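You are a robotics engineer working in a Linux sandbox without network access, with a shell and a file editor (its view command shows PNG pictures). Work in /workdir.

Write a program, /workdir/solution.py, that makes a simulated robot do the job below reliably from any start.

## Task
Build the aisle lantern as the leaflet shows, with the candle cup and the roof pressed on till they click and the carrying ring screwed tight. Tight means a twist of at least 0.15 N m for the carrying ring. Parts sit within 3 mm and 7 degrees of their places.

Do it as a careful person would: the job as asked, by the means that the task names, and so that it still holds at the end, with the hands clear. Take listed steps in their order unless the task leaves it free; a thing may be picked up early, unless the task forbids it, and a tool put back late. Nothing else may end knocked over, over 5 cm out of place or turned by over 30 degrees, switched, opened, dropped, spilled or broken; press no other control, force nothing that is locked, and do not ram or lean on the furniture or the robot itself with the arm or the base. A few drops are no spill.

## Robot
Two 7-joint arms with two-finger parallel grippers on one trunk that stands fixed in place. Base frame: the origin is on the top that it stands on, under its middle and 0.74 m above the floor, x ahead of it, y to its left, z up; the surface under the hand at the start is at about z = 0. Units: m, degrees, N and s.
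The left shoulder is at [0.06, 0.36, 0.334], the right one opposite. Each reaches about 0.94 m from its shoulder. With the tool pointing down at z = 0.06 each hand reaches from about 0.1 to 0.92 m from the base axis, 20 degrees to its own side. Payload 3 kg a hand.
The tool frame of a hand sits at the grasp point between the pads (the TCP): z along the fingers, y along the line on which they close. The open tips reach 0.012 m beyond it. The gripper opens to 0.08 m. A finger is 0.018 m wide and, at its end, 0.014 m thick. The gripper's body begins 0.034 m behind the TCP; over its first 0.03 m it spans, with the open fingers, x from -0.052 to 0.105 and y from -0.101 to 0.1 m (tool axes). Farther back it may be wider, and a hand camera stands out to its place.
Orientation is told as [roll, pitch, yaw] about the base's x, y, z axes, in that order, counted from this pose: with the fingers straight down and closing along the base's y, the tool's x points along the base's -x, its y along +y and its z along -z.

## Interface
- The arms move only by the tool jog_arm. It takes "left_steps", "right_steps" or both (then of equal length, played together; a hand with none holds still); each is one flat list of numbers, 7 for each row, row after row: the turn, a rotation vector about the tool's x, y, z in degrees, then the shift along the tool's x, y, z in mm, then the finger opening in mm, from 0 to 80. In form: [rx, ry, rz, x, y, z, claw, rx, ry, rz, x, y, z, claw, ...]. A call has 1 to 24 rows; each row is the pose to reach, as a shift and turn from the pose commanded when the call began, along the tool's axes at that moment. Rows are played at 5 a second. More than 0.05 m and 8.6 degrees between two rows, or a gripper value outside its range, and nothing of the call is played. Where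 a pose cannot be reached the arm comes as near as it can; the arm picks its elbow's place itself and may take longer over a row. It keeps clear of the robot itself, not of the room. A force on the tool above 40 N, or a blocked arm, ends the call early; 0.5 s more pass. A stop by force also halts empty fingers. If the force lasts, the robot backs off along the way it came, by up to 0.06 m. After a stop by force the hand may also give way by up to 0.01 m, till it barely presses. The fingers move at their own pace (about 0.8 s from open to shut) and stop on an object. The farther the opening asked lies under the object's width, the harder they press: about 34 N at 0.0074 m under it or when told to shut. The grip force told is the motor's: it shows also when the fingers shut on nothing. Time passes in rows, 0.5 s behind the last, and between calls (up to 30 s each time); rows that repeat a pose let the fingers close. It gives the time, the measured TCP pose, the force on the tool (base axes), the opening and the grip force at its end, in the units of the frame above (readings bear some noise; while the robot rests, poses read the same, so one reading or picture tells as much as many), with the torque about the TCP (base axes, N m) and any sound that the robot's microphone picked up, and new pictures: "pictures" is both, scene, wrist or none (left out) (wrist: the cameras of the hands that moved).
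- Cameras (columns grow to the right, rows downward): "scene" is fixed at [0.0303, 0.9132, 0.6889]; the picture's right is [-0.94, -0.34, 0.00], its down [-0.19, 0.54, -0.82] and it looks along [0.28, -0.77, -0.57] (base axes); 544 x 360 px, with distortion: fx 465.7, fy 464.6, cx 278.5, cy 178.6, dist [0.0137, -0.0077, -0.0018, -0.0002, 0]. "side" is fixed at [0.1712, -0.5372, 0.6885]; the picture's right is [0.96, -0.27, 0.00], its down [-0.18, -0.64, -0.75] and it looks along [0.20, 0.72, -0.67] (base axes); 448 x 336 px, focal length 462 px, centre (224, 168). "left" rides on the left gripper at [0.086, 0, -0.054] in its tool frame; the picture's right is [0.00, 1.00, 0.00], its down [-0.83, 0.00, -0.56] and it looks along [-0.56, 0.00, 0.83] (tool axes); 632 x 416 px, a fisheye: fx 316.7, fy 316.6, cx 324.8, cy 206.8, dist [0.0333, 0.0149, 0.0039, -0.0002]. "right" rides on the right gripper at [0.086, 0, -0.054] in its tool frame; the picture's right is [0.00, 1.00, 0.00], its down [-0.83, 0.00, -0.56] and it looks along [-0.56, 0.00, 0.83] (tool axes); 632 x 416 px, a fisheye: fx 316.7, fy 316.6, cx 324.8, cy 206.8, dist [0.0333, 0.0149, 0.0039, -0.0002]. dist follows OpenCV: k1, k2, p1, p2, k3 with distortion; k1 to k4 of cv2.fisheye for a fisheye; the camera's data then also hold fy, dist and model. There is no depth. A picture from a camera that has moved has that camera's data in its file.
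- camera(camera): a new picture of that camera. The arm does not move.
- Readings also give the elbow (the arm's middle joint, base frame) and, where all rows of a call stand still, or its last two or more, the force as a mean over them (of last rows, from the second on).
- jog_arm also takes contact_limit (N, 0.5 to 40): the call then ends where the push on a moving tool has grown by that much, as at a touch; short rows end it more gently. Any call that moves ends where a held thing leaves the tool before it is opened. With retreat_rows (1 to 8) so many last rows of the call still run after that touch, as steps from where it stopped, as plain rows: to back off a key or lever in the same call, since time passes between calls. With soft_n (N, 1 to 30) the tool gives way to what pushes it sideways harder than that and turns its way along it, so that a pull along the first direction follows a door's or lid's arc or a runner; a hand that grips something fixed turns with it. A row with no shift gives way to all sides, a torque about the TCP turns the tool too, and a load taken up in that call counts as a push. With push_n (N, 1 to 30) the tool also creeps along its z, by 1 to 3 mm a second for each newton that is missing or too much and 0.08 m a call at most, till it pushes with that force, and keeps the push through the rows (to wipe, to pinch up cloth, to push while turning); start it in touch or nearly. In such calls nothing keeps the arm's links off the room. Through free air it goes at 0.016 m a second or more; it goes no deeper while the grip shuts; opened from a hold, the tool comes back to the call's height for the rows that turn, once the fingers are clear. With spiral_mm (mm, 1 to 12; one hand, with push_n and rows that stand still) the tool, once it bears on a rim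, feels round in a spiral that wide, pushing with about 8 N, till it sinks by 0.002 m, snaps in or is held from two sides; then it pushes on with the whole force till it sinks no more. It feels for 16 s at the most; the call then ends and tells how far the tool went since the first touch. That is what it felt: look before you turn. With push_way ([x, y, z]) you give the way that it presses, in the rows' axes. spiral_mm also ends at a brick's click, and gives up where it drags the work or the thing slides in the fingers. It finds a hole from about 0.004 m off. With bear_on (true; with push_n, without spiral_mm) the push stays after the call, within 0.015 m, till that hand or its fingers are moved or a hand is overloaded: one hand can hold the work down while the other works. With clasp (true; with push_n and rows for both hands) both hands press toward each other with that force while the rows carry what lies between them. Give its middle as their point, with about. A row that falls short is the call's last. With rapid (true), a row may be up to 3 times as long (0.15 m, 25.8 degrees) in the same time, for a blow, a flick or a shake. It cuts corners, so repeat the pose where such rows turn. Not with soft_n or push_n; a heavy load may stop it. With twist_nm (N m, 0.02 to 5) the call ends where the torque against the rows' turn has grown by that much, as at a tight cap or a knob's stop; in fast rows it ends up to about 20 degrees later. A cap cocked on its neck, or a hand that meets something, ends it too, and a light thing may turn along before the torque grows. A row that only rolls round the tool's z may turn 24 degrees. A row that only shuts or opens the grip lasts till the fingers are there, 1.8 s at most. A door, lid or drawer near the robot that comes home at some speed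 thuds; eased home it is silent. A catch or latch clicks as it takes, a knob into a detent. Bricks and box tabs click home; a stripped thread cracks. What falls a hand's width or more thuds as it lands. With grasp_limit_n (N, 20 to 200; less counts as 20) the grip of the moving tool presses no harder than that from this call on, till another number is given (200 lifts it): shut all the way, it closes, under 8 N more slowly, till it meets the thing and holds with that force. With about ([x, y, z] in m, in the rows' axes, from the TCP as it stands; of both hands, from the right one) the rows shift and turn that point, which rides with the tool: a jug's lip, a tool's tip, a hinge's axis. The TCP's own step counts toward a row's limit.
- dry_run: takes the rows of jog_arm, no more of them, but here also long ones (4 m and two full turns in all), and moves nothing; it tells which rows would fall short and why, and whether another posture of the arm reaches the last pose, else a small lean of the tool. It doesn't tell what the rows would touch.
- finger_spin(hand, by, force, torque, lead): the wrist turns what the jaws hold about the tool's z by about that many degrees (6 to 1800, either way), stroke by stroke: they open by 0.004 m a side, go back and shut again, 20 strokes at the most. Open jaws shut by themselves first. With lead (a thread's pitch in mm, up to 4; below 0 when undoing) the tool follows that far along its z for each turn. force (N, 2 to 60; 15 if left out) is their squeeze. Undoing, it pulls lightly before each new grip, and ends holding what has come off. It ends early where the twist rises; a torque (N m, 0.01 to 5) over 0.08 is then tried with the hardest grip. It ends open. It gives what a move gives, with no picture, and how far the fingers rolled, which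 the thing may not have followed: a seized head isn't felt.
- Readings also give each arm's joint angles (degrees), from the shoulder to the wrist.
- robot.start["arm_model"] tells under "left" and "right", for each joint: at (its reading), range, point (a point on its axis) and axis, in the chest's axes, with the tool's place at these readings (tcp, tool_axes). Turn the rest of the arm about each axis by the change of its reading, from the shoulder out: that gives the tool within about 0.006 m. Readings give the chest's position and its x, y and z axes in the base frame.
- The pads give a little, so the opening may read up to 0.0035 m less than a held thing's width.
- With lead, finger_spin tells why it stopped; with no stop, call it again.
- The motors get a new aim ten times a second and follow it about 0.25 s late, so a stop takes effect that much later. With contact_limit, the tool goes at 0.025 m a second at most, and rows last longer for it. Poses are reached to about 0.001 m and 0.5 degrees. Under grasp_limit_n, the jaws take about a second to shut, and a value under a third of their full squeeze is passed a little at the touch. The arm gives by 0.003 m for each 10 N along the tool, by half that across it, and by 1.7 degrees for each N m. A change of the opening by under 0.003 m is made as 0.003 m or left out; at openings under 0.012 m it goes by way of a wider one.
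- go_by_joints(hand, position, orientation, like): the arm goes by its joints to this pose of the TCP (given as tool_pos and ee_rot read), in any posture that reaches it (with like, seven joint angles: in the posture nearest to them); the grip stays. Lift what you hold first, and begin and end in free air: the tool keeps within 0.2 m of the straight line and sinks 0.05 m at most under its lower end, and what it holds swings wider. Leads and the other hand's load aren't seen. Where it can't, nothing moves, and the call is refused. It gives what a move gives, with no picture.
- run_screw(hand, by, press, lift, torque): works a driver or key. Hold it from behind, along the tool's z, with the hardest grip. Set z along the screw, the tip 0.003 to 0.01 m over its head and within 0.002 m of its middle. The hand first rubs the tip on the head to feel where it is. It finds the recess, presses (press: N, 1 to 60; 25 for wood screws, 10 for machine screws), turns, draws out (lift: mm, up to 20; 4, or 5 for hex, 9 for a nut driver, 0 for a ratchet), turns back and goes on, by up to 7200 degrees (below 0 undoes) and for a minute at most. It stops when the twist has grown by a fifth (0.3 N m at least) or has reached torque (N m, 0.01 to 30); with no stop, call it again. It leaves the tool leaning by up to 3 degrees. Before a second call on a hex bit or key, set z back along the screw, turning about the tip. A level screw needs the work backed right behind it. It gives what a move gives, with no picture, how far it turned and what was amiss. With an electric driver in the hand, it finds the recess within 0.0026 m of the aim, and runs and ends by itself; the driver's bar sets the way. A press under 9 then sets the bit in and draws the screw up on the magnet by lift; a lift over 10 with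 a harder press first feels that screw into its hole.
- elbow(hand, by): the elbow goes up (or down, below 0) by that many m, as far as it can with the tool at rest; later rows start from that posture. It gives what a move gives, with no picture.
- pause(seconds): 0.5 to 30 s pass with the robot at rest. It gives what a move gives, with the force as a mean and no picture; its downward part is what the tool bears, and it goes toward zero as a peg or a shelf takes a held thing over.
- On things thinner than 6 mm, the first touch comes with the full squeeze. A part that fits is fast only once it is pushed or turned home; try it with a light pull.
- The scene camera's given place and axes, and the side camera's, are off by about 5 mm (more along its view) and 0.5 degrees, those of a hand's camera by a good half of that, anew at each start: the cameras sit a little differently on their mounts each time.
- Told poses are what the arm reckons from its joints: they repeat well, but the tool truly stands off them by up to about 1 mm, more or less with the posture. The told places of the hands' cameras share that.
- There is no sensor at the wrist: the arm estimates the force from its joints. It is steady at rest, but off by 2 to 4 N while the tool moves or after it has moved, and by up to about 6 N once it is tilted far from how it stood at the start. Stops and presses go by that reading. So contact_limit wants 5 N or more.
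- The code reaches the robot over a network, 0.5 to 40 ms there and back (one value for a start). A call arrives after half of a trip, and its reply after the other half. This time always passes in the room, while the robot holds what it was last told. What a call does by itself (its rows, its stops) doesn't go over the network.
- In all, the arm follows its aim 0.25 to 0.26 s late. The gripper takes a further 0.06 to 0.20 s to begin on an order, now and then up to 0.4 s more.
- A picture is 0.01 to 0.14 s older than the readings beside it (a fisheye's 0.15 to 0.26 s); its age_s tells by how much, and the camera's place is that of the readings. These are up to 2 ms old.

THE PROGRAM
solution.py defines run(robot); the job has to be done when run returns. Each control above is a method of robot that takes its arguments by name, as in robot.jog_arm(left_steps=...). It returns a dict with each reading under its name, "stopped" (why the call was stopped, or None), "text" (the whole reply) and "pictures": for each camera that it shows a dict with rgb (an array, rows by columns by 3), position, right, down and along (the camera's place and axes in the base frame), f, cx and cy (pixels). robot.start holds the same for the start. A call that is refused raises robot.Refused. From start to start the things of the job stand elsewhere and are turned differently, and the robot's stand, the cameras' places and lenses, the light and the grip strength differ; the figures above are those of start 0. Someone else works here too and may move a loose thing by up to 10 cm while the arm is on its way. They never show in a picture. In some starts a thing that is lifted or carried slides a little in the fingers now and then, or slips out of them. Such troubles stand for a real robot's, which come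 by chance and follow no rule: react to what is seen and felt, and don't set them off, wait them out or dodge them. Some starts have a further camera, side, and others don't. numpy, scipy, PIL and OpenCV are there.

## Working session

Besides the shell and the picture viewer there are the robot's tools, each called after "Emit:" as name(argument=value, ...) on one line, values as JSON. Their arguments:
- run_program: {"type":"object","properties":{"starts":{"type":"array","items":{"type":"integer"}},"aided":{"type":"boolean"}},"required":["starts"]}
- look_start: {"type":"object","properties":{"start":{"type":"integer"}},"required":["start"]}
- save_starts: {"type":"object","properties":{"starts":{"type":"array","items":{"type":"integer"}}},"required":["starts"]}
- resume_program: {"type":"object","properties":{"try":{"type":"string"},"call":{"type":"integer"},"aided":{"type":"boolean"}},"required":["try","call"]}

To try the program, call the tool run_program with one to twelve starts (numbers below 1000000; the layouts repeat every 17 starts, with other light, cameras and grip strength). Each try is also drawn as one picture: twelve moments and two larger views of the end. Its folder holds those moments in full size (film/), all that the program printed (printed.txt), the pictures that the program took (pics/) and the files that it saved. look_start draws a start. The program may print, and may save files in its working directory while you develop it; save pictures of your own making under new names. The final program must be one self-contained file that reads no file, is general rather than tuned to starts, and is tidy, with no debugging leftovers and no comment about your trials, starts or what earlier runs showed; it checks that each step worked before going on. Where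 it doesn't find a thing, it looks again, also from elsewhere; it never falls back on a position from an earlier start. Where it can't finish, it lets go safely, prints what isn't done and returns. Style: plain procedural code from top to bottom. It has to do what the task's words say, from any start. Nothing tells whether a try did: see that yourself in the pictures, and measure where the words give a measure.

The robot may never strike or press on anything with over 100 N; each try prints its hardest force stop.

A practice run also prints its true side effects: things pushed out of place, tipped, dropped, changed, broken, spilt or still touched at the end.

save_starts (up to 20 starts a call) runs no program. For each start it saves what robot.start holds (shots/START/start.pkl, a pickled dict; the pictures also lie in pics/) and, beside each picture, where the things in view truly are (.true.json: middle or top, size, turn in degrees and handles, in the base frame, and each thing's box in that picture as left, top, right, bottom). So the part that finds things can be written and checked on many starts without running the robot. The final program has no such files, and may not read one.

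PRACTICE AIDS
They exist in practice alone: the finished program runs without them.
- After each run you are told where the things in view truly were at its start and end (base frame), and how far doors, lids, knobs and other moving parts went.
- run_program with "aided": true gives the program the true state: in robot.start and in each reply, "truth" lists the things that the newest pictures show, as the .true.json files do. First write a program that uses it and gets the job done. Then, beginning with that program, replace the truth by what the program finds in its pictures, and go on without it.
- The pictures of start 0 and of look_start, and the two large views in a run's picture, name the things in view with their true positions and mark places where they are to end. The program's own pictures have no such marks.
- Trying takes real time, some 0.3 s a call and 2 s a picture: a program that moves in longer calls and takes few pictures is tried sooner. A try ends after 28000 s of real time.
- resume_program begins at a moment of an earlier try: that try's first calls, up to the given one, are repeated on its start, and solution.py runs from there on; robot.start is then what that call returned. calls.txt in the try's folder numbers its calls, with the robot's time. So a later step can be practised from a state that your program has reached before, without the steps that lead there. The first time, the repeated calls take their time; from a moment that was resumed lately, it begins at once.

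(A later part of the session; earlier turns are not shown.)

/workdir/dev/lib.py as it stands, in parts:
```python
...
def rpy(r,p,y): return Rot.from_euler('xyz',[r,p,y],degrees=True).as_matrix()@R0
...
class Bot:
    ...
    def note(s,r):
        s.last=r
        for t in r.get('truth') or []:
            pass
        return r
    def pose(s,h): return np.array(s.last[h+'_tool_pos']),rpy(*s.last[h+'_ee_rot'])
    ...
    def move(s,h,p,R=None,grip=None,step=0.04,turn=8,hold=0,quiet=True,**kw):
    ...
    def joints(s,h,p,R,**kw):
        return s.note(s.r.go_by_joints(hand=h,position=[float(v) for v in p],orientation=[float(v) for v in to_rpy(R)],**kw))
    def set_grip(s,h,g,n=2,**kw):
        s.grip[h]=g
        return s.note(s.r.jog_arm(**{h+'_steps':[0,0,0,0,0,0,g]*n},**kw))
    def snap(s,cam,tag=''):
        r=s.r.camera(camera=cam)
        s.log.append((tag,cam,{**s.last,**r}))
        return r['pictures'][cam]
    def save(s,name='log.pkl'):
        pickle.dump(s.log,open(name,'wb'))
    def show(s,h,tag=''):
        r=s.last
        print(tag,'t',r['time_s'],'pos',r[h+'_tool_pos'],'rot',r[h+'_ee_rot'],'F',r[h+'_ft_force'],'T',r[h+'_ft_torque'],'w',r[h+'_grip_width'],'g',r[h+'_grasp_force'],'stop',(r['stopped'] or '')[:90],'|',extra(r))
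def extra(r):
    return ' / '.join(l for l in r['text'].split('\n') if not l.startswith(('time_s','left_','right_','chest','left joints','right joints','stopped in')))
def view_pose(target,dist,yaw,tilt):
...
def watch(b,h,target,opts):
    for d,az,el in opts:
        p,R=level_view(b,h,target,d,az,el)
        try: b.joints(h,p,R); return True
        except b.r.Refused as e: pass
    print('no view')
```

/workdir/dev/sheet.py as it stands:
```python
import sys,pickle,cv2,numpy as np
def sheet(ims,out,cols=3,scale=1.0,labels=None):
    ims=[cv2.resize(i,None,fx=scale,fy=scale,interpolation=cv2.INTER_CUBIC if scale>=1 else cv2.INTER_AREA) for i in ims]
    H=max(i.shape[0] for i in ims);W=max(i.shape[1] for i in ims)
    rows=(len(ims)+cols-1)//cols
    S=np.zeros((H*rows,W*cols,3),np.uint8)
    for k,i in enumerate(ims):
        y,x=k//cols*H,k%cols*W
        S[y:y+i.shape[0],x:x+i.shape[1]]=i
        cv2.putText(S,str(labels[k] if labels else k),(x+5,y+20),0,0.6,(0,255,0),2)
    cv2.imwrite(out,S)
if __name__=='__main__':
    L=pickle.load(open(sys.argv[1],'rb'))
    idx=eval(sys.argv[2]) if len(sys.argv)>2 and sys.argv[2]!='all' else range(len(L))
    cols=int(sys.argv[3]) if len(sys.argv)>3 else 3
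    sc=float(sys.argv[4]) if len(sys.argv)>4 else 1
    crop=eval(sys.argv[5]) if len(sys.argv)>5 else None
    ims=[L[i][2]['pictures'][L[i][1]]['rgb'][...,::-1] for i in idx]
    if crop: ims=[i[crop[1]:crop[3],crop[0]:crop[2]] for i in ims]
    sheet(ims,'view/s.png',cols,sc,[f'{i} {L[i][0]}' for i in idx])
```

View /workdir/view/s.png

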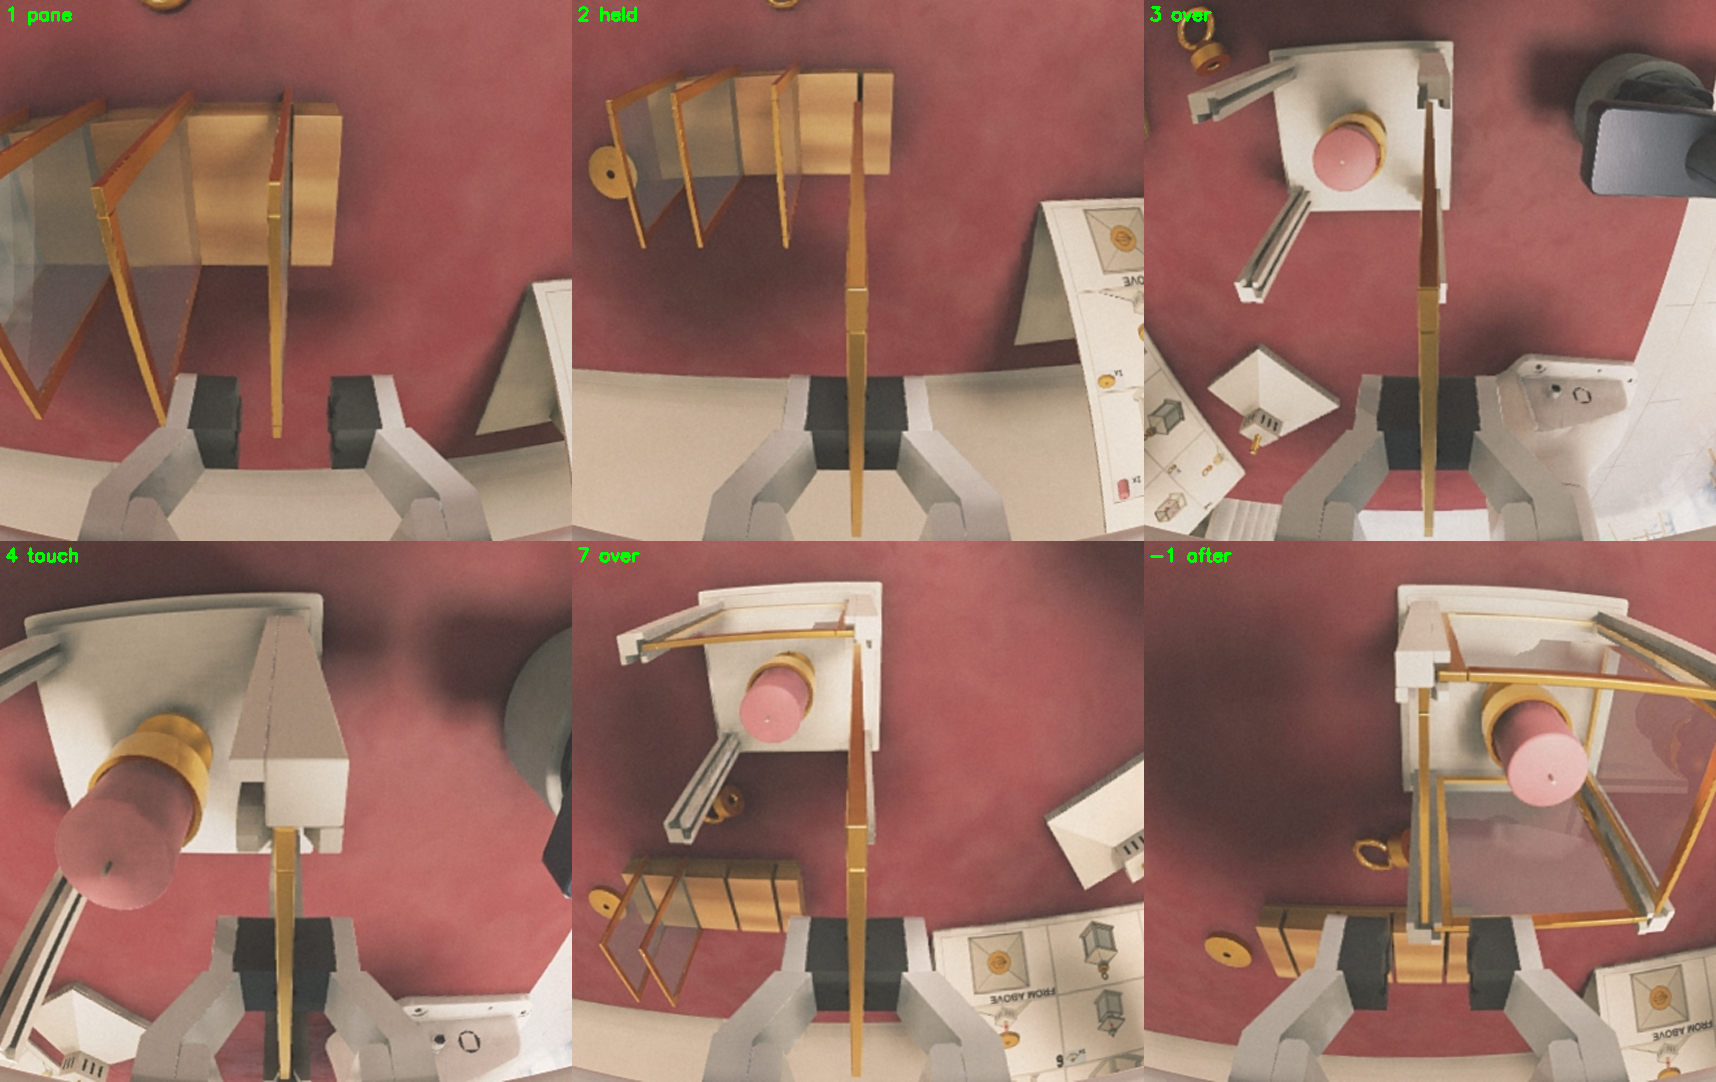

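```bash
cd /workdir; grep -n 'stops so far\|limit' runs/008_start11/printed.txt | head -3 | cut -c1-330; grep -c . runs/008_start11/printed.txt; sed -n 48,62p runs/008_start11/calls.txt; tail -3 runs/008_start11/calls.txt
```

```text
1:gripped t 66.6 pos [0.4472, -0.0306, 0.1217] rot [0.1, -0.2, -2.1] F [-0.4, 3.4, -0.2] T [-0.14, 0.01, 0.04] w 0.0029 g 29.8 stop  | stops so far: 1, the hardest at 40 N
2:lifted t 68.3 pos [0.4474, -0.0314, 0.2905] rot [-0.1, -0.2, -2.1] F [0.6, 3.6, -1.2] T [-0.29, 0.09, -0.07] w 0.0029 g 29.9 stop  | stops so far: 1, the hardest at 40 N
7:move right [0.1645 0.0138 0.125 ] err 0.0068 stopped stopped in row 14 (right hand): the force on the tool changed by as much as was asked; the | stops so far: 1, the hardest at 40 N
68
48 56.9 s jog_arm
49 56.9 s camera
50 58.0 s jog_arm
51 59.4 s jog_arm
52 59.4 s camera
53 60.1 s jog_arm
54 63.1 s jog_arm
55 64.6 s jog_arm
56 64.6 s camera
57 65.5 s jog_arm
58 66.6 s jog_arm
59 68.3 s jog_arm
60 68.3 s camera
61 71.3 s jog_arm
62 72.2 s jog_arm
115 142.0 s jog_arm
116 142.9 s jog_arm
117 142.9 s camera
```

```bash
cd /workdir; sed -i "s/'stopped in')))/'stopped in','stops so far')))/" dev/lib.py; cat > solution.py <<'EOF'
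import sys,os
sys.path.insert(0,'/workdir/dev')
from lib import *
def run(robot):
    b=Bot(robot); h='right'
    T={}
    def see(tag,cam=h):
        b.snap(cam,tag)
        for t in b.log[-1][2]['truth']: T[t['name']]=t
        T['panes']=[t for t in b.log[-1][2]['truth'] if t['name']=='lantern pane']
    def tr(n):
        for t in (T['panes'] if n=='panes' else [T[n]]): print('   ',n,t['centre'],t['yaw'],t['tilt'],t['foot_top_z'])
    see('s','scene'); f=T['lantern frame']; tr('panes'); fc=f['centre']
    b.move(h,[*b.pose(h)[0][:2],0.29]); b.move(h,[0.35,-0.2,0.33],rpy(0,0,0),grip=80)
    h='left'
    c=T['lantern roof']['centre']; yw=(T['lantern roof']['yaw']+45)%90-45
    b.move(h,[c[0],c[1],0.3],rpy(0,0,yw),grip=65); b.move(h,[c[0],c[1],0.13],hold=3); see('roof','left'); c=T['lantern roof']['centre']
    b.move(h,[c[0],c[1],0.063],hold=1); b.set_grip(h,0,1); b.show(h,'gripped'); b.note(robot.pause(seconds=1)); b.show(h,'rest')
    b.move(h,[c[0],c[1],0.2]); b.move(h,[0.42,0.2,0.40],rpy(0,0,0)); b.note(robot.pause(seconds=1)); b.show(h,'lifted'); see('held','left'); tr('lantern roof')
    watch(b,'right',[0.42,0.2,0.35],[(0.2,80,-30),(0.2,70,-20),(0.2,70,-10)]); see('under','right')
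    b.joints('right',[0.35,-0.3,0.35],rpy(0,0,0))
    watch(b,'right',[fc[0],fc[1],0.15],[(0.25,110,10),(0.25,100,20),(0.3,90,30)]); see('lantern','right')
    b.move(h,[fc[0],fc[1],0.28],rpy(0,0,f['yaw']-180)); b.move(h,[fc[0],fc[1],0.22],hold=1); b.move(h,[fc[0],fc[1],0.22],hold=1); see('over','left'); see('over','right'); tr('lantern roof')
    b.move(h,[fc[0],fc[1],0.19],contact_limit=5,step=0.003); b.show(h,'touch'); see('touch','right'); tr('lantern roof')
    for n in (8,12,16,20,25,30):
        if 'heard' in b.last['text']: break
        b.note(robot.jog_arm(left_steps=[0,0,0,0,0,0,0]*5,push_n=n)); b.show(h,'push %d'%n); see('push','right'); tr('lantern roof')
    b.set_grip(h,60,1); b.move(h,[fc[0],fc[1],0.3]); see('after','left'); tr('lantern roof'); tr('lantern frame')
    b.move(h,[0.4,0.3,0.35],rpy(0,0,-30))
    h='right'
    c=T['chimney hood']['centre']
    b.joints(h,[c[0],c[1]-0.05,0.3],rpy(0,0,90)); b.move(h,[c[0],c[1],0.25],grip=75); b.move(h,[c[0],c[1],0.16],hold=4); see('hood'); tr('chimney hood'); tr('pane block')
    b.save()
EOF
```

```text
(no output)
```

Emit:
resume_program(try="008_start11", call=116, aided=true)

```text
start 11: the program ran to its end; ended at 196 s after 43 calls; force stops 1, the hardest at 40 N; side effects: none; picture: runs/009_start11/film.png
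truly, at the start (base frame, m): lantern frame middle [0.215, 0.013, 0.072], turned 88.0 degrees; votive candle middle [0.402, 0.111, 0.026], turned -75.0 degrees; lantern pane middle [0.447, -0.031, 0.07], turned -2.0 degrees; lantern pane middle [0.445, -0.075, 0.07], turned -2.0 degrees; lantern pane middle [0.443, -0.127, 0.07], turned -2.0 degrees; lantern pane middle [0.441, -0.171, 0.07], turned -2.0 degrees; chimney hood middle [0.477, -0.264, 0.006], turned 172.0 degrees; candle cup middle [0.223, 0.193, 0.024], turned -180.0 degrees; lantern roof middle [0.375, 0.33, 0.046], turned 127.0 degrees; carrying ring middle [0.334, -0.077, 0.01], turned 26.0 degrees; leaflet middle [0.609, 0.356, 0.133], turned -87.0 degrees; pane block middle [0.444, -0.101, 0.016], turned -92.0 degrees
truly, at the end (base frame, m): lantern frame middle [0.215, 0.012, 0.072], turned 88.0 degrees; lantern pane middle [0.163, 0.014, 0.08], turned 88.0 degrees; lantern pane middle [0.216, 0.064, 0.08], turned -2.0 degrees; lantern pane middle [0.266, 0.01, 0.08], turned 88.0 degrees; lantern pane middle [0.444, -0.177, 0.07], turned -2.0 degrees; chimney hood middle [0.477, -0.264, 0.006], turned 172.0 degrees; candle cup middle [0.215, 0.012, 0.042], turned -179.0 degrees; lantern roof middle [0.215, 0.012, 0.181], turned -2.0 degrees; carrying ring middle [0.334, -0.077, 0.01], turned 26.0 degrees; pane block middle [0.444, -0.102, 0.016], turned -92.0 degrees; leaflet middle [0.609, 0.356, 0.133], turned -87.0 degrees
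    panes [0.163, 0.014, 0.08] 88.0 0 [0.018, 0.141]
    panes [0.216, 0.064, 0.08] -2.0 0 [0.018, 0.141]
    panes [0.266, 0.01, 0.08] 88.0 0 [0.018, 0.141]
    panes [0.444, -0.177, 0.07] -2.0 3 [0.008, 0.131]
gripped t 153.0 pos [0.3755, 0.3302, 0.0627] rot [0.2, 0.0, 36.9] F [-0.2, 0.7, 1.9] T [-0.18, -0.07, 0.01] w 0.0356 g 29.9 stop  | 
rest t 154.5 pos [0.3755, 0.3302, 0.0627] rot [0.3, 0.0, 36.9] F [-0.9, 0.2, 0.5] T [-0.04, -0.12, -0.13] w 0.036 g 29.8 stop  | 
lifted t 159.2 pos [0.4196, 0.1998, 0.4008] rot [-0.1, -0.3, 0.0] F [-0.4, 2.9, -1.9] T [-0.37, 0.0, -0.19] w 0.0356 g 30.1 stop  | 
    lantern roof [0.419, 0.2, 0.384] 90.0 1 [0.337, 0.431]
    lantern roof [0.216, 0.011, 0.203] -2.0 0 [0.157, 0.25]
move left [0.215 0.012 0.19 ] err 0.0090 stopped stopped in row 10 (left hand): the force on the tool changed by as much as was asked; the  | 
touch t 178.3 pos [0.2147, 0.012, 0.199] rot [0.1, -0.1, -92.0] F [-0.6, 0.2, -1.5] T [0.04, -0.14, 0.02] w 0.0356 g 30.1 stop stopped in row 10 (left hand): the force on the tool changed by as much as was asked; the  | 
    lantern roof [0.215, 0.012, 0.183] -2.0 0 [0.136, 0.229]
push 8 t 179.8 pos [0.2149, 0.0117, 0.1988] rot [0.3, 0.0, -91.9] F [-2.3, 0.4, 5.4] T [0.02, -0.25, 0.01] w 0.0356 g 30.0 stop  | 
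    lantern roof [0.215, 0.012, 0.182] -2.0 0 [0.136, 0.228]
push 12 t 181.4 pos [0.2152, 0.0118, 0.1987] rot [0.3, 0.0, -92.0] F [-2.6, 1.2, 9.7] T [0.08, -0.23, -0.04] w 0.0356 g 30.1 stop  | 
    lantern roof [0.215, 0.012, 0.182] -2.0 0 [0.136, 0.228]
push 16 t 182.9 pos [0.2153, 0.0115, 0.199] rot [0.2, 0.0, -92.0] F [-3.9, 3.0, 15.1] T [0.13, -0.2, -0.04] w 0.0356 g 29.8 stop  | 
    lantern roof [0.215, 0.012, 0.182] -2.0 0 [0.136, 0.228]
push 20 t 184.4 pos [0.2153, 0.0114, 0.1989] rot [0.2, 0.0, -92.0] F [-4.3, 3.9, 17.7] T [0.15, -0.18, -0.05] w 0.0356 g 30.2 stop  | 
    lantern roof [0.215, 0.012, 0.182] -2.0 0 [0.136, 0.228]
push 25 t 185.9 pos [0.2147, 0.0116, 0.1979] rot [0.3, -0.2, -92.0] F [-6.8, 10.9, 24.2] T [-0.02, -0.37, 0.06] w 0.036 g 29.9 stop  | heard: snap
    lantern roof [0.215, 0.012, 0.181] -2.0 0 [0.135, 0.227]
move left [0.215 0.012 0.3  ] err 0.0093 stopped  | 
    lantern roof [0.215, 0.012, 0.181] -2.0 0 [0.135, 0.227]
    lantern frame [0.215, 0.012, 0.072] 88.0 0 [0.0, 0.143]
    chimney hood [0.477, -0.264, 0.006] 172.0 0 [0.0, 0.012]
    pane block [0.444, -0.102, 0.016] -92.0 0 [0.0, 0.032]
```

```bash
cd /workdir; python3 dev/sheet.py runs/009_start11/log.pkl "[2,3,4,5,6,12]" 3 1.3 "(105,0,545,416)"; tail -3 runs/009_start11/calls.txt
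```

```text
157 193.6 s jog_arm
158 195.5 s jog_arm
159 195.5 s camera
```

View /workdir/view/s.png

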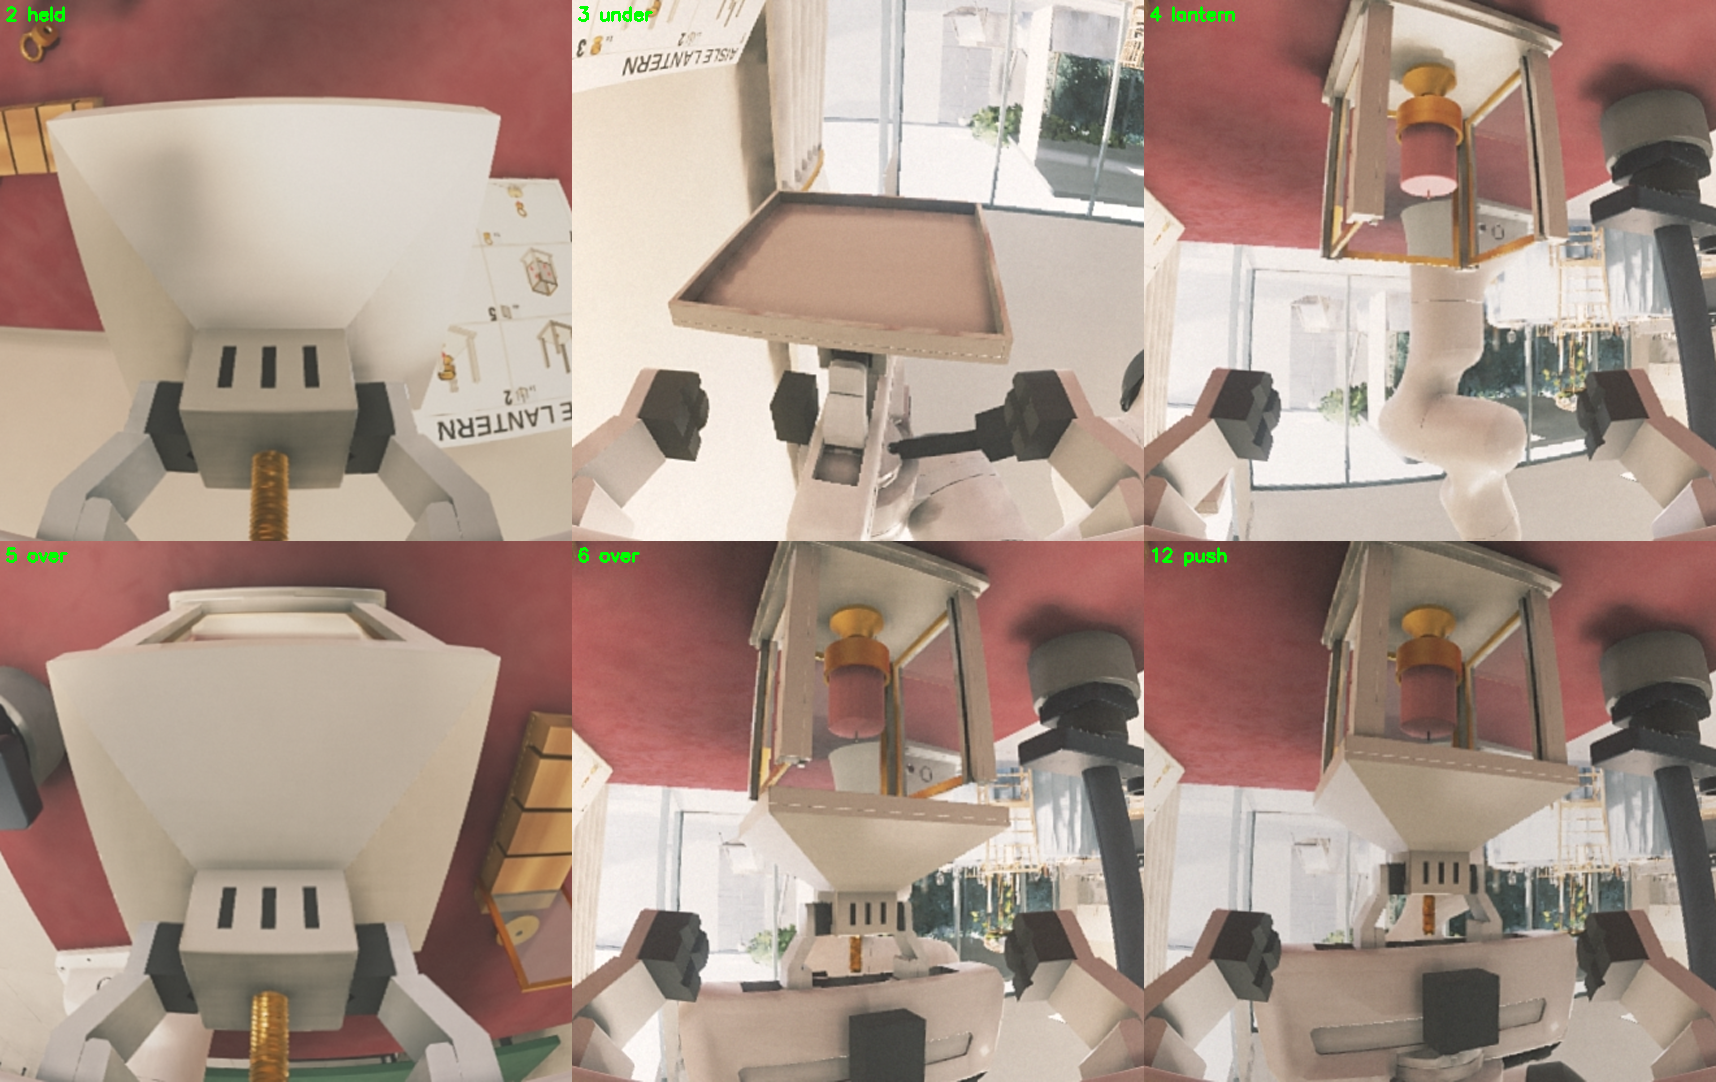

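```bash
cd /workdir
cat > solution.py <<'EOF'
import sys,os
sys.path.insert(0,'/workdir/dev')
from lib import *
def run(robot):
    b=Bot(robot); h='right'
    T={t['name']:t for t in robot.start['truth']}
    def see(tag,cam):
        b.snap(cam,tag)
        for t in b.log[-1][2]['truth']: T[t['name']]=t
    def tr(n):
        t=T[n]; print('   ',n,t['centre'],t['yaw'],t['tilt'],t['foot_top_z'])
    def fine(h,p,R=None,**k):
        b.move(h,p,R,hold=1,**k); b.move(h,p,R,hold=1)
    f=T['lantern frame']; fc=f['centre']
    b.move(h,[0.4,-0.3,0.35],rpy(0,0,0),grip=80)
    h='left'
    c=T['lantern roof']['centre']; yw=(T['lantern roof']['yaw']+45)%90-45
    b.move(h,[c[0],c[1],0.33],rpy(0,0,yw),grip=65); b.move(h,[c[0],c[1],0.13],hold=3)
    fine(h,[c[0],c[1],0.063]); b.set_grip(h,0,1)
    b.move(h,[c[0],c[1],0.28]); b.move(h,[0.35,0.1,0.28],rpy(0,0,-45))
    b.move(h,[fc[0],fc[1],0.28],rpy(0,0,f['yaw']-180)); fine(h,[fc[0],fc[1],0.215])
    b.move(h,[fc[0],fc[1],0.19],contact_limit=5,step=0.003)
    b.note(robot.jog_arm(left_steps=[0,0,0,0,0,0,0]*10,push_n=28)); b.show(h,'push')
    b.set_grip(h,60,1); b.move(h,[fc[0],fc[1],0.3]); b.move(h,[0.4,0.3,0.35],rpy(0,0,-30))
    h='right'
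    c=T['chimney hood']['centre']
    b.move(h,[c[0],c[1],0.3],rpy(0,0,-2),grip=70)
    b.save()
    # hood: push it to a free place is not needed if the hand fits
    b.move(h,[c[0],c[1],0.3],rpy(0,0,88)); b.move(h,[c[0],c[1],0.2]); see('hood',h)
    fine(h,[c[0],c[1],0.0135]); b.set_grip(h,0,1); b.show(h,'hood gripped'); b.move(h,[c[0],c[1],0.3]); see('held',h); tr('chimney hood')
    watch(b,'left',[c[0],c[1],0.29],[(0.15,-90,-25),(0.17,-90,-15),(0.2,-90,0)]); see('under','left')
    b.joints('left',[0.4,0.35,0.35],rpy(0,0,0))
    watch(b,'left',[fc[0],fc[1],0.23],[(0.2,-130,10),(0.22,-120,20),(0.3,-120,30)])
    b.move(h,[fc[0],fc[1],0.3],rpy(0,0,45)); fine(h,[fc[0],fc[1],0.25]); see('over',h); see('over','left'); tr('chimney hood'); tr('lantern roof')
    b.move(h,[fc[0],fc[1],0.21],contact_limit=5,step=0.003); b.show(h,'touch'); see('touch','left'); tr('chimney hood')
    if b.pose(h)[0][2]>0.226:
        b.note(robot.jog_arm(right_steps=[0,0,0,0,0,0,0]*5,push_n=8,spiral_mm=4)); b.show(h,'spiral'); see('sp','left'); tr('chimney hood')
    b.set_grip(h,75,1); b.move(h,[fc[0],fc[1],0.3]); see('after','left'); tr('chimney hood')
    b.joints('left',[0.4,0.35,0.35],rpy(0,0,0))
    t=T['carrying ring']; az=t['yaw']-90; a=np.array([np.cos(np.radians(az)),np.sin(np.radians(az)),0])
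    nut=np.array(t['centre'])-0.0205*a; nut[2]=0.0155
    b.move(h,[nut[0],nut[1],0.3],rpy(0,0,az),grip=45); b.move(h,[nut[0],nut[1],0.17]); see('ring',h)
    b.save()
EOF
```

```text
(no output)
```

Emit:
run_program(starts=[11], aided=true)

```text
start 11: the program ran to its end; ended at 68 s after 45 calls; force stops 1, the hardest at 40 N; side effects: none; picture: runs/010_start11/film.png
truly, at the start (base frame, m): lantern frame middle [0.215, 0.013, 0.072], turned 88.0 degrees; votive candle middle [0.402, 0.111, 0.026], turned -75.0 degrees; lantern pane middle [0.447, -0.031, 0.07], turned -2.0 degrees; lantern pane middle [0.445, -0.075, 0.07], turned -2.0 degrees; lantern pane middle [0.443, -0.127, 0.07], turned -2.0 degrees; lantern pane middle [0.441, -0.171, 0.07], turned -2.0 degrees; chimney hood middle [0.477, -0.264, 0.006], turned 172.0 degrees; candle cup middle [0.223, 0.193, 0.024], turned -180.0 degrees; lantern roof middle [0.375, 0.33, 0.046], turned 127.0 degrees; carrying ring middle [0.334, -0.077, 0.01], turned 26.0 degrees; leaflet middle [0.609, 0.356, 0.133], turned -87.0 degrees; pane block middle [0.444, -0.101, 0.016], turned -92.0 degrees
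truly, at the end (base frame, m): lantern frame middle [0.215, 0.013, 0.072], turned 88.0 degrees; votive candle middle [0.402, 0.111, 0.026], turned -75.0 degrees; lantern pane middle [0.447, -0.031, 0.07], turned -2.0 degrees; lantern pane middle [0.445, -0.075, 0.07], turned -2.0 degrees; lantern pane middle [0.443, -0.127, 0.07], turned -2.0 degrees; lantern pane middle [0.441, -0.171, 0.07], turned -2.0 degrees; chimney hood middle [0.488, -0.265, 0.006], turned 168.0 degrees; candle cup middle [0.223, 0.193, 0.024], turned -180.0 degrees; lantern roof middle [0.215, 0.013, 0.181], turned -2.0 degrees; carrying ring middle [0.334, -0.077, 0.01], turned 26.0 degrees; pane block middle [0.444, -0.101, 0.016], turned -92.0 degrees; leaflet middle [0.609, 0.356, 0.133], turned -87.0 degrees
move left [0.215 0.013 0.19 ] err 0.0099 stopped stopped in row 7 (left hand): the force on the tool changed by as much as was asked; the c | 
push t 21.9 pos [0.2152, 0.0118, 0.1985] rot [0.0, -0.3, -92.1] F [-4.3, 7.8, 25.1] T [-0.08, 0.01, 0.02] w 0.0356 g 29.8 stop  | heard: snap
move left [0.215 0.013 0.3  ] err 0.0108 stopped  | 
hood gripped t 36.4 pos [0.4766, -0.2642, 0.0135] rot [-0.1, -0.2, 87.8] F [-1.5, 1.8, -0.6] T [-0.18, -0.14, -0.07] w 0.0529 g 29.5 stop  | 
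move right [ 0.477 -0.264  0.3  ] err 0.1115 stopped stopped in row 5 (right hand): the held thing left the tool; the commanded pose is now the | 
    chimney hood [0.488, -0.265, 0.006] 168.0 0 [0.0, 0.012]
    chimney hood [0.488, -0.265, 0.006] 168.0 0 [0.0, 0.012]
    lantern roof [0.215, 0.013, 0.181] -2.0 0 [0.135, 0.227]
move right [0.215 0.013 0.21 ] err 0.0292 stopped stopped in row 6 (right hand): the force on the tool changed by as much as was asked; the  | 
touch t 54.4 pos [0.2158, 0.0133, 0.2392] rot [0.2, 0.0, 45.0] F [-0.8, 2.8, -1.2] T [-0.28, -0.21, 0.07] w 0.0 g 21.3 stop stopped in row 6 (right hand): the force on the tool changed by as much as was asked; the  | 
    chimney hood [0.488, -0.265, 0.006] 168.0 0 [0.0, 0.012]
spiral t 57.6 pos [0.2127, 0.015, 0.2393] rot [0.1, 0.0, 45.0] F [-1.6, 3.7, -0.1] T [-0.31, -0.32, -0.05] w 0.0 g 21.5 stop stopped in row 5 (right hand): the force on the tool passed its limit at 40 N (the reading | the right tool went since the first touch: [-0.003, 0.0018, 0.0]
    chimney hood [0.488, -0.265, 0.006] 168.0 0 [0.0, 0.012]
    chimney hood [0.488, -0.265, 0.006] 168.0 0 [0.0, 0.012]
```

```bash
cd /workdir; python3 - <<'EOF'
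s=open('solution.py').read()
i=s.index("    b.move(h,[c[0],c[1],0.3],rpy(0,0,-2),grip=70)")
s=s[:i]+'''    for k in range(3):
        b.move(h,[c[0],c[1],0.3],rpy(0,0,88),grip=70); b.move(h,[c[0],c[1],0.2]); see('hood',h); c=T['chimney hood']['centre']
        fine(h,[c[0],c[1],0.0128]); b.set_grip(h,0,1); b.show(h,'hood gripped'); r=b.move(h,[c[0],c[1],0.3]); b.show(h,'up'); see('held',h); tr('chimney hood'); c=T['chimney hood']['centre']
        if not r['stopped']: break
    watch(b,'left',[c[0],c[1],0.29],[(0.15,-90,-25),(0.17,-90,-15),(0.2,-90,0)]); see('under','left')
    b.joints('left',[0.4,0.35,0.35],rpy(0,0,0))
    watch(b,'left',[fc[0],fc[1],0.23],[(0.2,-130,10),(0.22,-120,20),(0.3,-120,30)])
    b.move(h,[fc[0],fc[1],0.3],rpy(0,0,45)); fine(h,[fc[0],fc[1],0.25]); see('over',h); see('over','left'); tr('chimney hood'); tr('lantern roof')
    b.move(h,[fc[0],fc[1],0.21],contact_limit=5,step=0.003); b.show(h,'touch'); see('touch','left'); tr('chimney hood')
    if b.pose(h)[0][2]>0.226:
        b.note(robot.jog_arm(right_steps=[0,0,0,0,0,0,0]*5,push_n=8,spiral_mm=4)); b.show(h,'spiral'); see('sp','left'); tr('chimney hood')
    b.set_grip(h,75,1); b.move(h,[fc[0],fc[1],0.3]); see('after','left'); tr('chimney hood')
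    b.joints('left',[0.4,0.35,0.35],rpy(0,0,0))
    t=T['carrying ring']; az=t['yaw']-90; a=np.array([np.cos(np.radians(az)),np.sin(np.radians(az)),0])
    nut=np.array(t['centre'])-0.0205*a; nut[2]=0.0155
    b.move(h,[nut[0],nut[1],0.3],rpy(0,0,az),grip=45); b.move(h,[nut[0],nut[1],0.17]); see('ring',h)
    b.save()
    # clear the panes out of the way of this test by taking the ring with the hand turned
    b.move(h,[nut[0],nut[1],0.3]); b.move(h,[0.35,-0.3,0.35],rpy(0,0,0))
'''
open('solution.py','w').write(s)
EOF
cat > dev/ringtest.py <<'EOF'
import sys,os
sys.path.insert(0,'/workdir/dev')
from lib import *
def run(robot):
    b=Bot(robot); h='right'
    T={t['name']:t for t in robot.start['truth']}
    def see(tag,cam):
        b.snap(cam,tag)
        for t in b.log[-1][2]['truth']: T[t['name']]=t
    def tr(n):
        t=T[n]; print('   ',n,t['centre'],t['yaw'],t['tilt'],t['foot_top_z'])
    def fine(h,p,R=None,**k):
        b.move(h,p,R,hold=1,**k); b.move(h,p,R,hold=1)
    b.move('left',[0.4,0.4,0.42],rpy(0,0,0))
    b.move(h,[0.4,-0.3,0.35],rpy(0,0,0),grip=80)
    # hood onto the roof where it stands
    c=T['chimney hood']['centre']
    for k in range(3):
        b.move(h,[c[0],c[1],0.3],rpy(0,0,0),grip=70); b.move(h,[c[0],c[1],0.12],hold=5); see('hood',h); c=T['chimney hood']['centre']
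        fine(h,[c[0],c[1],0.0128]); b.set_grip(h,0,1); b.show(h,'hood gripped'); r=b.move(h,[c[0],c[1],0.3]); b.show(h,'up'); see('held',h); tr('chimney hood'); c=T['chimney hood']['centre']
        if not r['stopped']: break
    fc=T['lantern roof']['centre']
    b.move(h,[fc[0],fc[1],0.3],rpy(0,0,60)); fine(h,[fc[0],fc[1],0.115]); see('over',h); tr('chimney hood'); tr('lantern roof')
    b.move(h,[fc[0],fc[1],0.075],contact_limit=5,step=0.003); b.show(h,'touch'); see('touch',h); tr('chimney hood')
    if b.pose(h)[0][2]>0.09:
        b.note(robot.jog_arm(right_steps=[0,0,0,0,0,0,0]*5,push_n=8,spiral_mm=4)); b.show(h,'spiral'); see('sp',h); tr('chimney hood')
    b.set_grip(h,75,1); b.move(h,[fc[0],fc[1],0.13]); see('after',h); tr('chimney hood'); b.move(h,[fc[0],fc[1],0.3]); b.move(h,[0.4,-0.3,0.35],rpy(0,0,0))
    for k in range(2):
        t=T['carrying ring']; az=t['yaw']-90; a=np.array([np.cos(np.radians(az)),np.sin(np.radians(az)),0])
        nut=np.array(t['centre'])-0.0205*a; nut[2]=0.0155
        b.move(h,[nut[0],nut[1],0.15],rpy(0,0,az),grip=45,hold=5); see('ring',h)
    fine(h,nut); b.set_grip(h,0,1); b.show(h,'ring gripped'); see('gripped',h); b.move(h,[nut[0],nut[1],0.3]); see('held',h); tr('carrying ring')
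    s17,c17=np.sin(np.radians(17)),np.cos(np.radians(17))
    RA=Rot.from_euler('x',62,degrees=True).as_matrix()@rpy(0,0,90); pA=np.array([0.38,-0.03,0.33])
    b.joints(h,pA,RA); b.show(h,'present'); print(b.last['right_joint angles']); see('present',h); tr('carrying ring')
    ax=RA@np.array([-c17,0,s17]); nn=RA@np.array([s17,0,c17])
    RB=np.column_stack([np.cross(nn,-ax),nn,-ax])
    if RB[0,0]>0: RB=RB@np.diag([-1,-1,1])
    b.joints('left',pA+ax*0.11,RB); print(b.last['left_joint angles']); b.set_grip('left',24,1); see('taker','left')
    fine('left',pA+ax*0.065,RB); see('taker','left')
    fine('left',pA+ax*0.038,RB); see('taker','left'); see('taker',h)
    b.set_grip('left',0,1); b.show('left','took'); b.show(h); b.set_grip(h,45,1); b.move('left',pA+ax*0.12); see('took','left'); tr('carrying ring')
    b.joints(h,[0.4,-0.3,0.35],rpy(0,0,0))
    h='left'
    b.move(h,[fc[0],fc[1],0.3],rpy(0,0,-90)); fine(h,[fc[0],fc[1],0.155]); see('over',h); tr('carrying ring'); tr('lantern roof')
    for k in range(2):
        d=np.array(T['carrying ring']['centre'])-np.array(T['lantern roof']['centre'])
        p=b.pose(h)[0]-[d[0],d[1],0]; fine(h,p); see('over',h); tr('carrying ring')
    watch(b,'right',[fc[0],fc[1],0.09],[(0.25,80,30),(0.28,80,35),(0.3,80,45)])
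    b.move(h,[p[0],p[1],0.12],contact_limit=5,step=0.003); b.show(h,'touch'); see('touch',h); see('touch','right'); tr('carrying ring')
    b.save()
    for k in range(14):
        rows=[[0,0,18*(i+1),0,0,0,0] for i in range(10)]
        b.note(robot.jog_arm(left_steps=[v for r in rows for v in r],push_n=6,twist_nm=0.25)); b.show(h,'turn'); see('turn',h); tr('carrying ring'); tr('lantern roof')
        if b.last['stopped']: break
        b.set_grip(h,60,1); b.move(h,b.pose(h)[0],b.pose(h)[1]@Rot.from_euler('z',-90,degrees=True).as_matrix(),turn=20); b.move(h,b.pose(h)[0],b.pose(h)[1]@Rot.from_euler('z',-90,degrees=True).as_matrix(),turn=20,hold=1)
        b.set_grip(h,0,1); b.show(h,'regrip')
        b.save()
    see('end','right'); b.save()
EOF
cp dev/ringtest.py solution.py
```

```text
(no output)
```

Emit:
run_program(starts=[3], aided=true)

```text
start 3: the program ran to its end; ended at 89 s after 78 calls; force stops 0; side effects: none; picture: runs/011_start3/film.png
truly, at the start (base frame, m): lantern frame middle [0.238, -0.099, 0.072], turned -174.0 degrees; votive candle middle [0.474, 0.051, 0.026], turned 34.0 degrees; lantern pane middle [0.552, -0.171, 0.07], turned -30.0 degrees; lantern pane middle [0.53, -0.21, 0.07], turned -30.0 degrees; lantern pane middle [0.504, -0.254, 0.07], turned -30.0 degrees; lantern pane middle [0.482, -0.293, 0.07], turned -30.0 degrees; chimney hood middle [0.334, -0.337, 0.006], turned 134.0 degrees; candle cup middle [0.21, 0.297, 0.024], turned 117.0 degrees; lantern roof middle [0.339, 0.158, 0.046], turned 113.0 degrees; carrying ring middle [0.259, -0.438, 0.01], turned 10.0 degrees; leaflet middle [0.629, 0.184, 0.133], turned -93.0 degrees; pane block middle [0.517, -0.232, 0.016], turned -120.0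 degrees
truly, at the end (base frame, m): lantern frame middle [0.238, -0.099, 0.072], turned -174.0 degrees; votive candle middle [0.474, 0.051, 0.026], turned 34.0 degrees; lantern pane middle [0.552, -0.171, 0.07], turned -30.0 degrees; lantern pane middle [0.53, -0.21, 0.07], turned -30.0 degrees; lantern pane middle [0.504, -0.254, 0.07], turned -30.0 degrees; lantern pane middle [0.482, -0.293, 0.07], turned -30.0 degrees; chimney hood middle [0.339, 0.159, 0.074], turned -166.0 degrees; candle cup middle [0.21, 0.297, 0.024], turned 117.0 degrees; lantern roof middle [0.339, 0.158, 0.046], turned 113.0 degrees; carrying ring middle [0.259, -0.438, 0.01], turned 10.0 degrees; leaflet middle [0.629, 0.184, 0.133], turned -93.0 degrees; pane block middle [0.517, -0.232, 0.016], turned -120.0 degrees
.14] w 0.0 g 24.8 stop  | 
[28.8, -22.8, 5.2, 153.7, 88.9, 48.9, -121.3]
    carrying ring [0.259, -0.438, 0.01] 10.0 107 [-0.012, 0.032]
[48.1, -33.1, -11.4, 149.3, 44.3, 42.6, 9.2]
took t 48.1 pos [0.3801, -0.0034, 0.3568] rot [-45.1, -0.2, 0.1] F [-0.4, -0.7, 1.2] T [0.17, 0.05, -0.12] w 0.0 g 24.6 stop  | 
 t 48.1 pos [0.3801, -0.0298, 0.3297] rot [0.5, -62.1, 89.6] F [1.0, -0.4, -1.2] T [0.24, -0.57, -0.15] w 0.0 g 24.9 stop  | 
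    carrying ring [0.259, -0.438, 0.01] 10.0 107 [-0.012, 0.032]
    carrying ring [0.259, -0.438, 0.01] 10.0 107 [-0.012, 0.032]
    lantern roof [0.339, 0.158, 0.046] 113.0 0 [0.0, 0.092]
    carrying ring [0.259, -0.438, 0.01] 10.0 107 [-0.012, 0.032]
move left [0.4993 1.3504 0.1551] err 0.2930 stopped  | left hand out of reach, approached as far as the arm can: row 9 (row 9: the arm is stretched; short by 0.029 m and 0.0 degrees)
move left [0.4993 1.3504 0.1551] err 0.2928 stopped  | left hand out of reach, approached as far as the arm can: row 1 (row 1: the arm is stretched; short by 0.037 m and 0.0 degrees)
    carrying ring [0.259, -0.438, 0.01] 10.0 107 [-0.012, 0.032]
move left [0.4993 1.3504 0.12  ] err 0.2907 stopped  | left hand out of reach, approached as far as the arm can: row 1 (row 1: the arm is stretched; short by 0.003 m and 0.0 degrees)
touch t 77.5 pos [0.4563, 1.0646, 0.1517] rot [0.1, 0.6, -90.1] F [-1.1, -2.5, -0.5] T [0.17, -0.16, -0.17] w 0.0 g 24.9 stop  | left hand out of reach, approached as far as the arm can: row 1 (row 1: the arm is stretched; short by 0.003 m and 0.0 degrees)
    carrying ring [0.259, -0.438, 0.01] 10.0 107 [-0.012, 0.032]
turn t 80.0 pos [0.4568, 1.0649, 0.1418] rot [-0.6, 0.5, -156.8] F [-1.0, -1.7, 1.1] T [0.0, -0.11, -0.22] w 0.0 g 25.0 stop  | left hand out of reach, approached as far as the arm can: row 4 (row 4: joint 7 at its end (1 is at the shoulder); short by 0.0 m and 5.0 degrees)
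    carrying ring [0.259, -0.438, 0.01] 10.0 107 [-0.012, 0.032]
    lantern roof [0.339, 0.158, 0.046] 113.0 0 [0.0, 0.092]
regrip t 85.9 pos [0.4569, 1.0644, 0.1395] rot [0.5, -0.3, 23.4] F [-0.6, -4.0, 0.2] T [0.22, -0.04, -0.27] w 0.0 g 21.8 stop  | 
turn t 88.5 pos [0.4576, 1.0642, 0.1162] rot [0.5, 0.3, -61.3] F [1.0, -3.2, 0.0] T [0.06, 0.05, -0.17] w 0.0 g 22.0 stop stopped in row 6 (left hand): the torque grew by the amount asked; the commanded pose is n | 
    carrying ring [0.259, -0.438, 0.01] 10.0 107 [-0.012, 0.032]
    lantern roof [0.339, 0.158, 0.046] 113.0 0 [0.0, 0.092]
```

```bash
cd /workdir; head -12 runs/011_start3/printed.txt | cut -c1-220; python3 - <<'EOF'
s=open('dev/ringtest.py').read()
s=s.replace("""    c=T['chimney hood']['centre']
    for k in range(3):
        b.move(h,[c[0],c[1],0.3],rpy(0,0,0),grip=70)""","""    c=T['chimney hood']['centre']; b.move(h,[0.35,-0.55,0.4]); h='left'; b.move(h,[0.42,0.1,0.35],rpy(0,0,-30))
    for k in range(3):
        b.move(h,[c[0],c[1],0.3],rpy(0,0,-20),grip=70)""")
s=s.replace("rpy(0,0,60)); fine","rpy(0,0,-30)); fine").replace("right_steps=[0,0,0,0,0,0,0]*5,push_n=8","left_steps=[0,0,0,0,0,0,0]*5,push_n=8")
s=s.replace("b.move(h,[fc[0],fc[1],0.3]); b.move(h,[0.4,-0.3,0.35],rpy(0,0,0))","b.move(h,[fc[0],fc[1],0.3]); b.move(h,[0.42,0.5,0.42],rpy(0,0,0)); h='right'; b.move(h,[0.4,-0.1,0.33],rpy(0,0,60))")
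s=s.replace("az=t['yaw']-90;","az=(t['yaw']-90+120)%360-120;").replace("b.move(h,[nut[0],nut[1],0.15],rpy(0,0,az),grip=45,hold=5)","b.move(h,[nut[0],nut[1],0.3 if k==0 else 0.15],rpy(0,0,az),grip=45,hold=5)")
open('solution.py','w').write(s)
EOF
```

```text
hood gripped t 12.2 pos [0.3341, -0.3376, 0.0131] rot [0.2, 0.0, 0.1] F [1.3, -2.3, 0.3] T [0.12, -0.03, -0.06] w 0.0517 g 32.3 stop  | 
up t 14.5 pos [0.3335, -0.3368, 0.3] rot [0.3, 0.0, 0.2] F [0.6, 0.1, 0.3] T [0.0, -0.17, 0.06] w 0.0517 g 32.2 stop  | 
    chimney hood [0.333, -0.337, 0.293] 135.0 0 [0.287, 0.299]
    chimney hood [0.34, 0.157, 0.108] -166.0 0 [0.102, 0.114]
    lantern roof [0.339, 0.158, 0.046] 113.0 0 [0.0, 0.092]
move right [0.339 0.158 0.075] err 0.0067 stopped stopped in row 14 (right hand): the force on the tool changed by as much as was asked; the | 
touch t 23.7 pos [0.3392, 0.159, 0.0816] rot [-0.2, 0.2, 59.8] F [2.3, 0.1, 1.3] T [0.0, 0.12, -0.11] w 0.0517 g 31.9 stop stopped in row 14 (right hand): the force on the tool changed by as much as was asked; the | 
    chimney hood [0.339, 0.159, 0.074] -166.0 0 [0.068, 0.08]
    chimney hood [0.339, 0.159, 0.074] -166.0 0 [0.068, 0.08]
move right [ 0.2554 -0.4178  0.15  ] err 0.1048 stopped  | right hand out of reach, approached as far as the arm can: row 7 (row 7: the arm would meet the robot's body; short by 0.006 m and 2.0 degrees)
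move right [ 0.2554 -0.4178  0.15  ] err 0.1050 stopped  | right hand out of reach, approached as far as the arm can: row 1 (row 1: the arm would meet the robot's body; short by 0.026 m and 8.0 degrees)
move right [ 0.2554 -0.4178  0.0155] err 0.2228 stopped  | right hand out of reach, approached as far as the arm can: row 1 (row 1: the arm would meet the robot's body; short by 0.037 m and 0.0 degrees)
```

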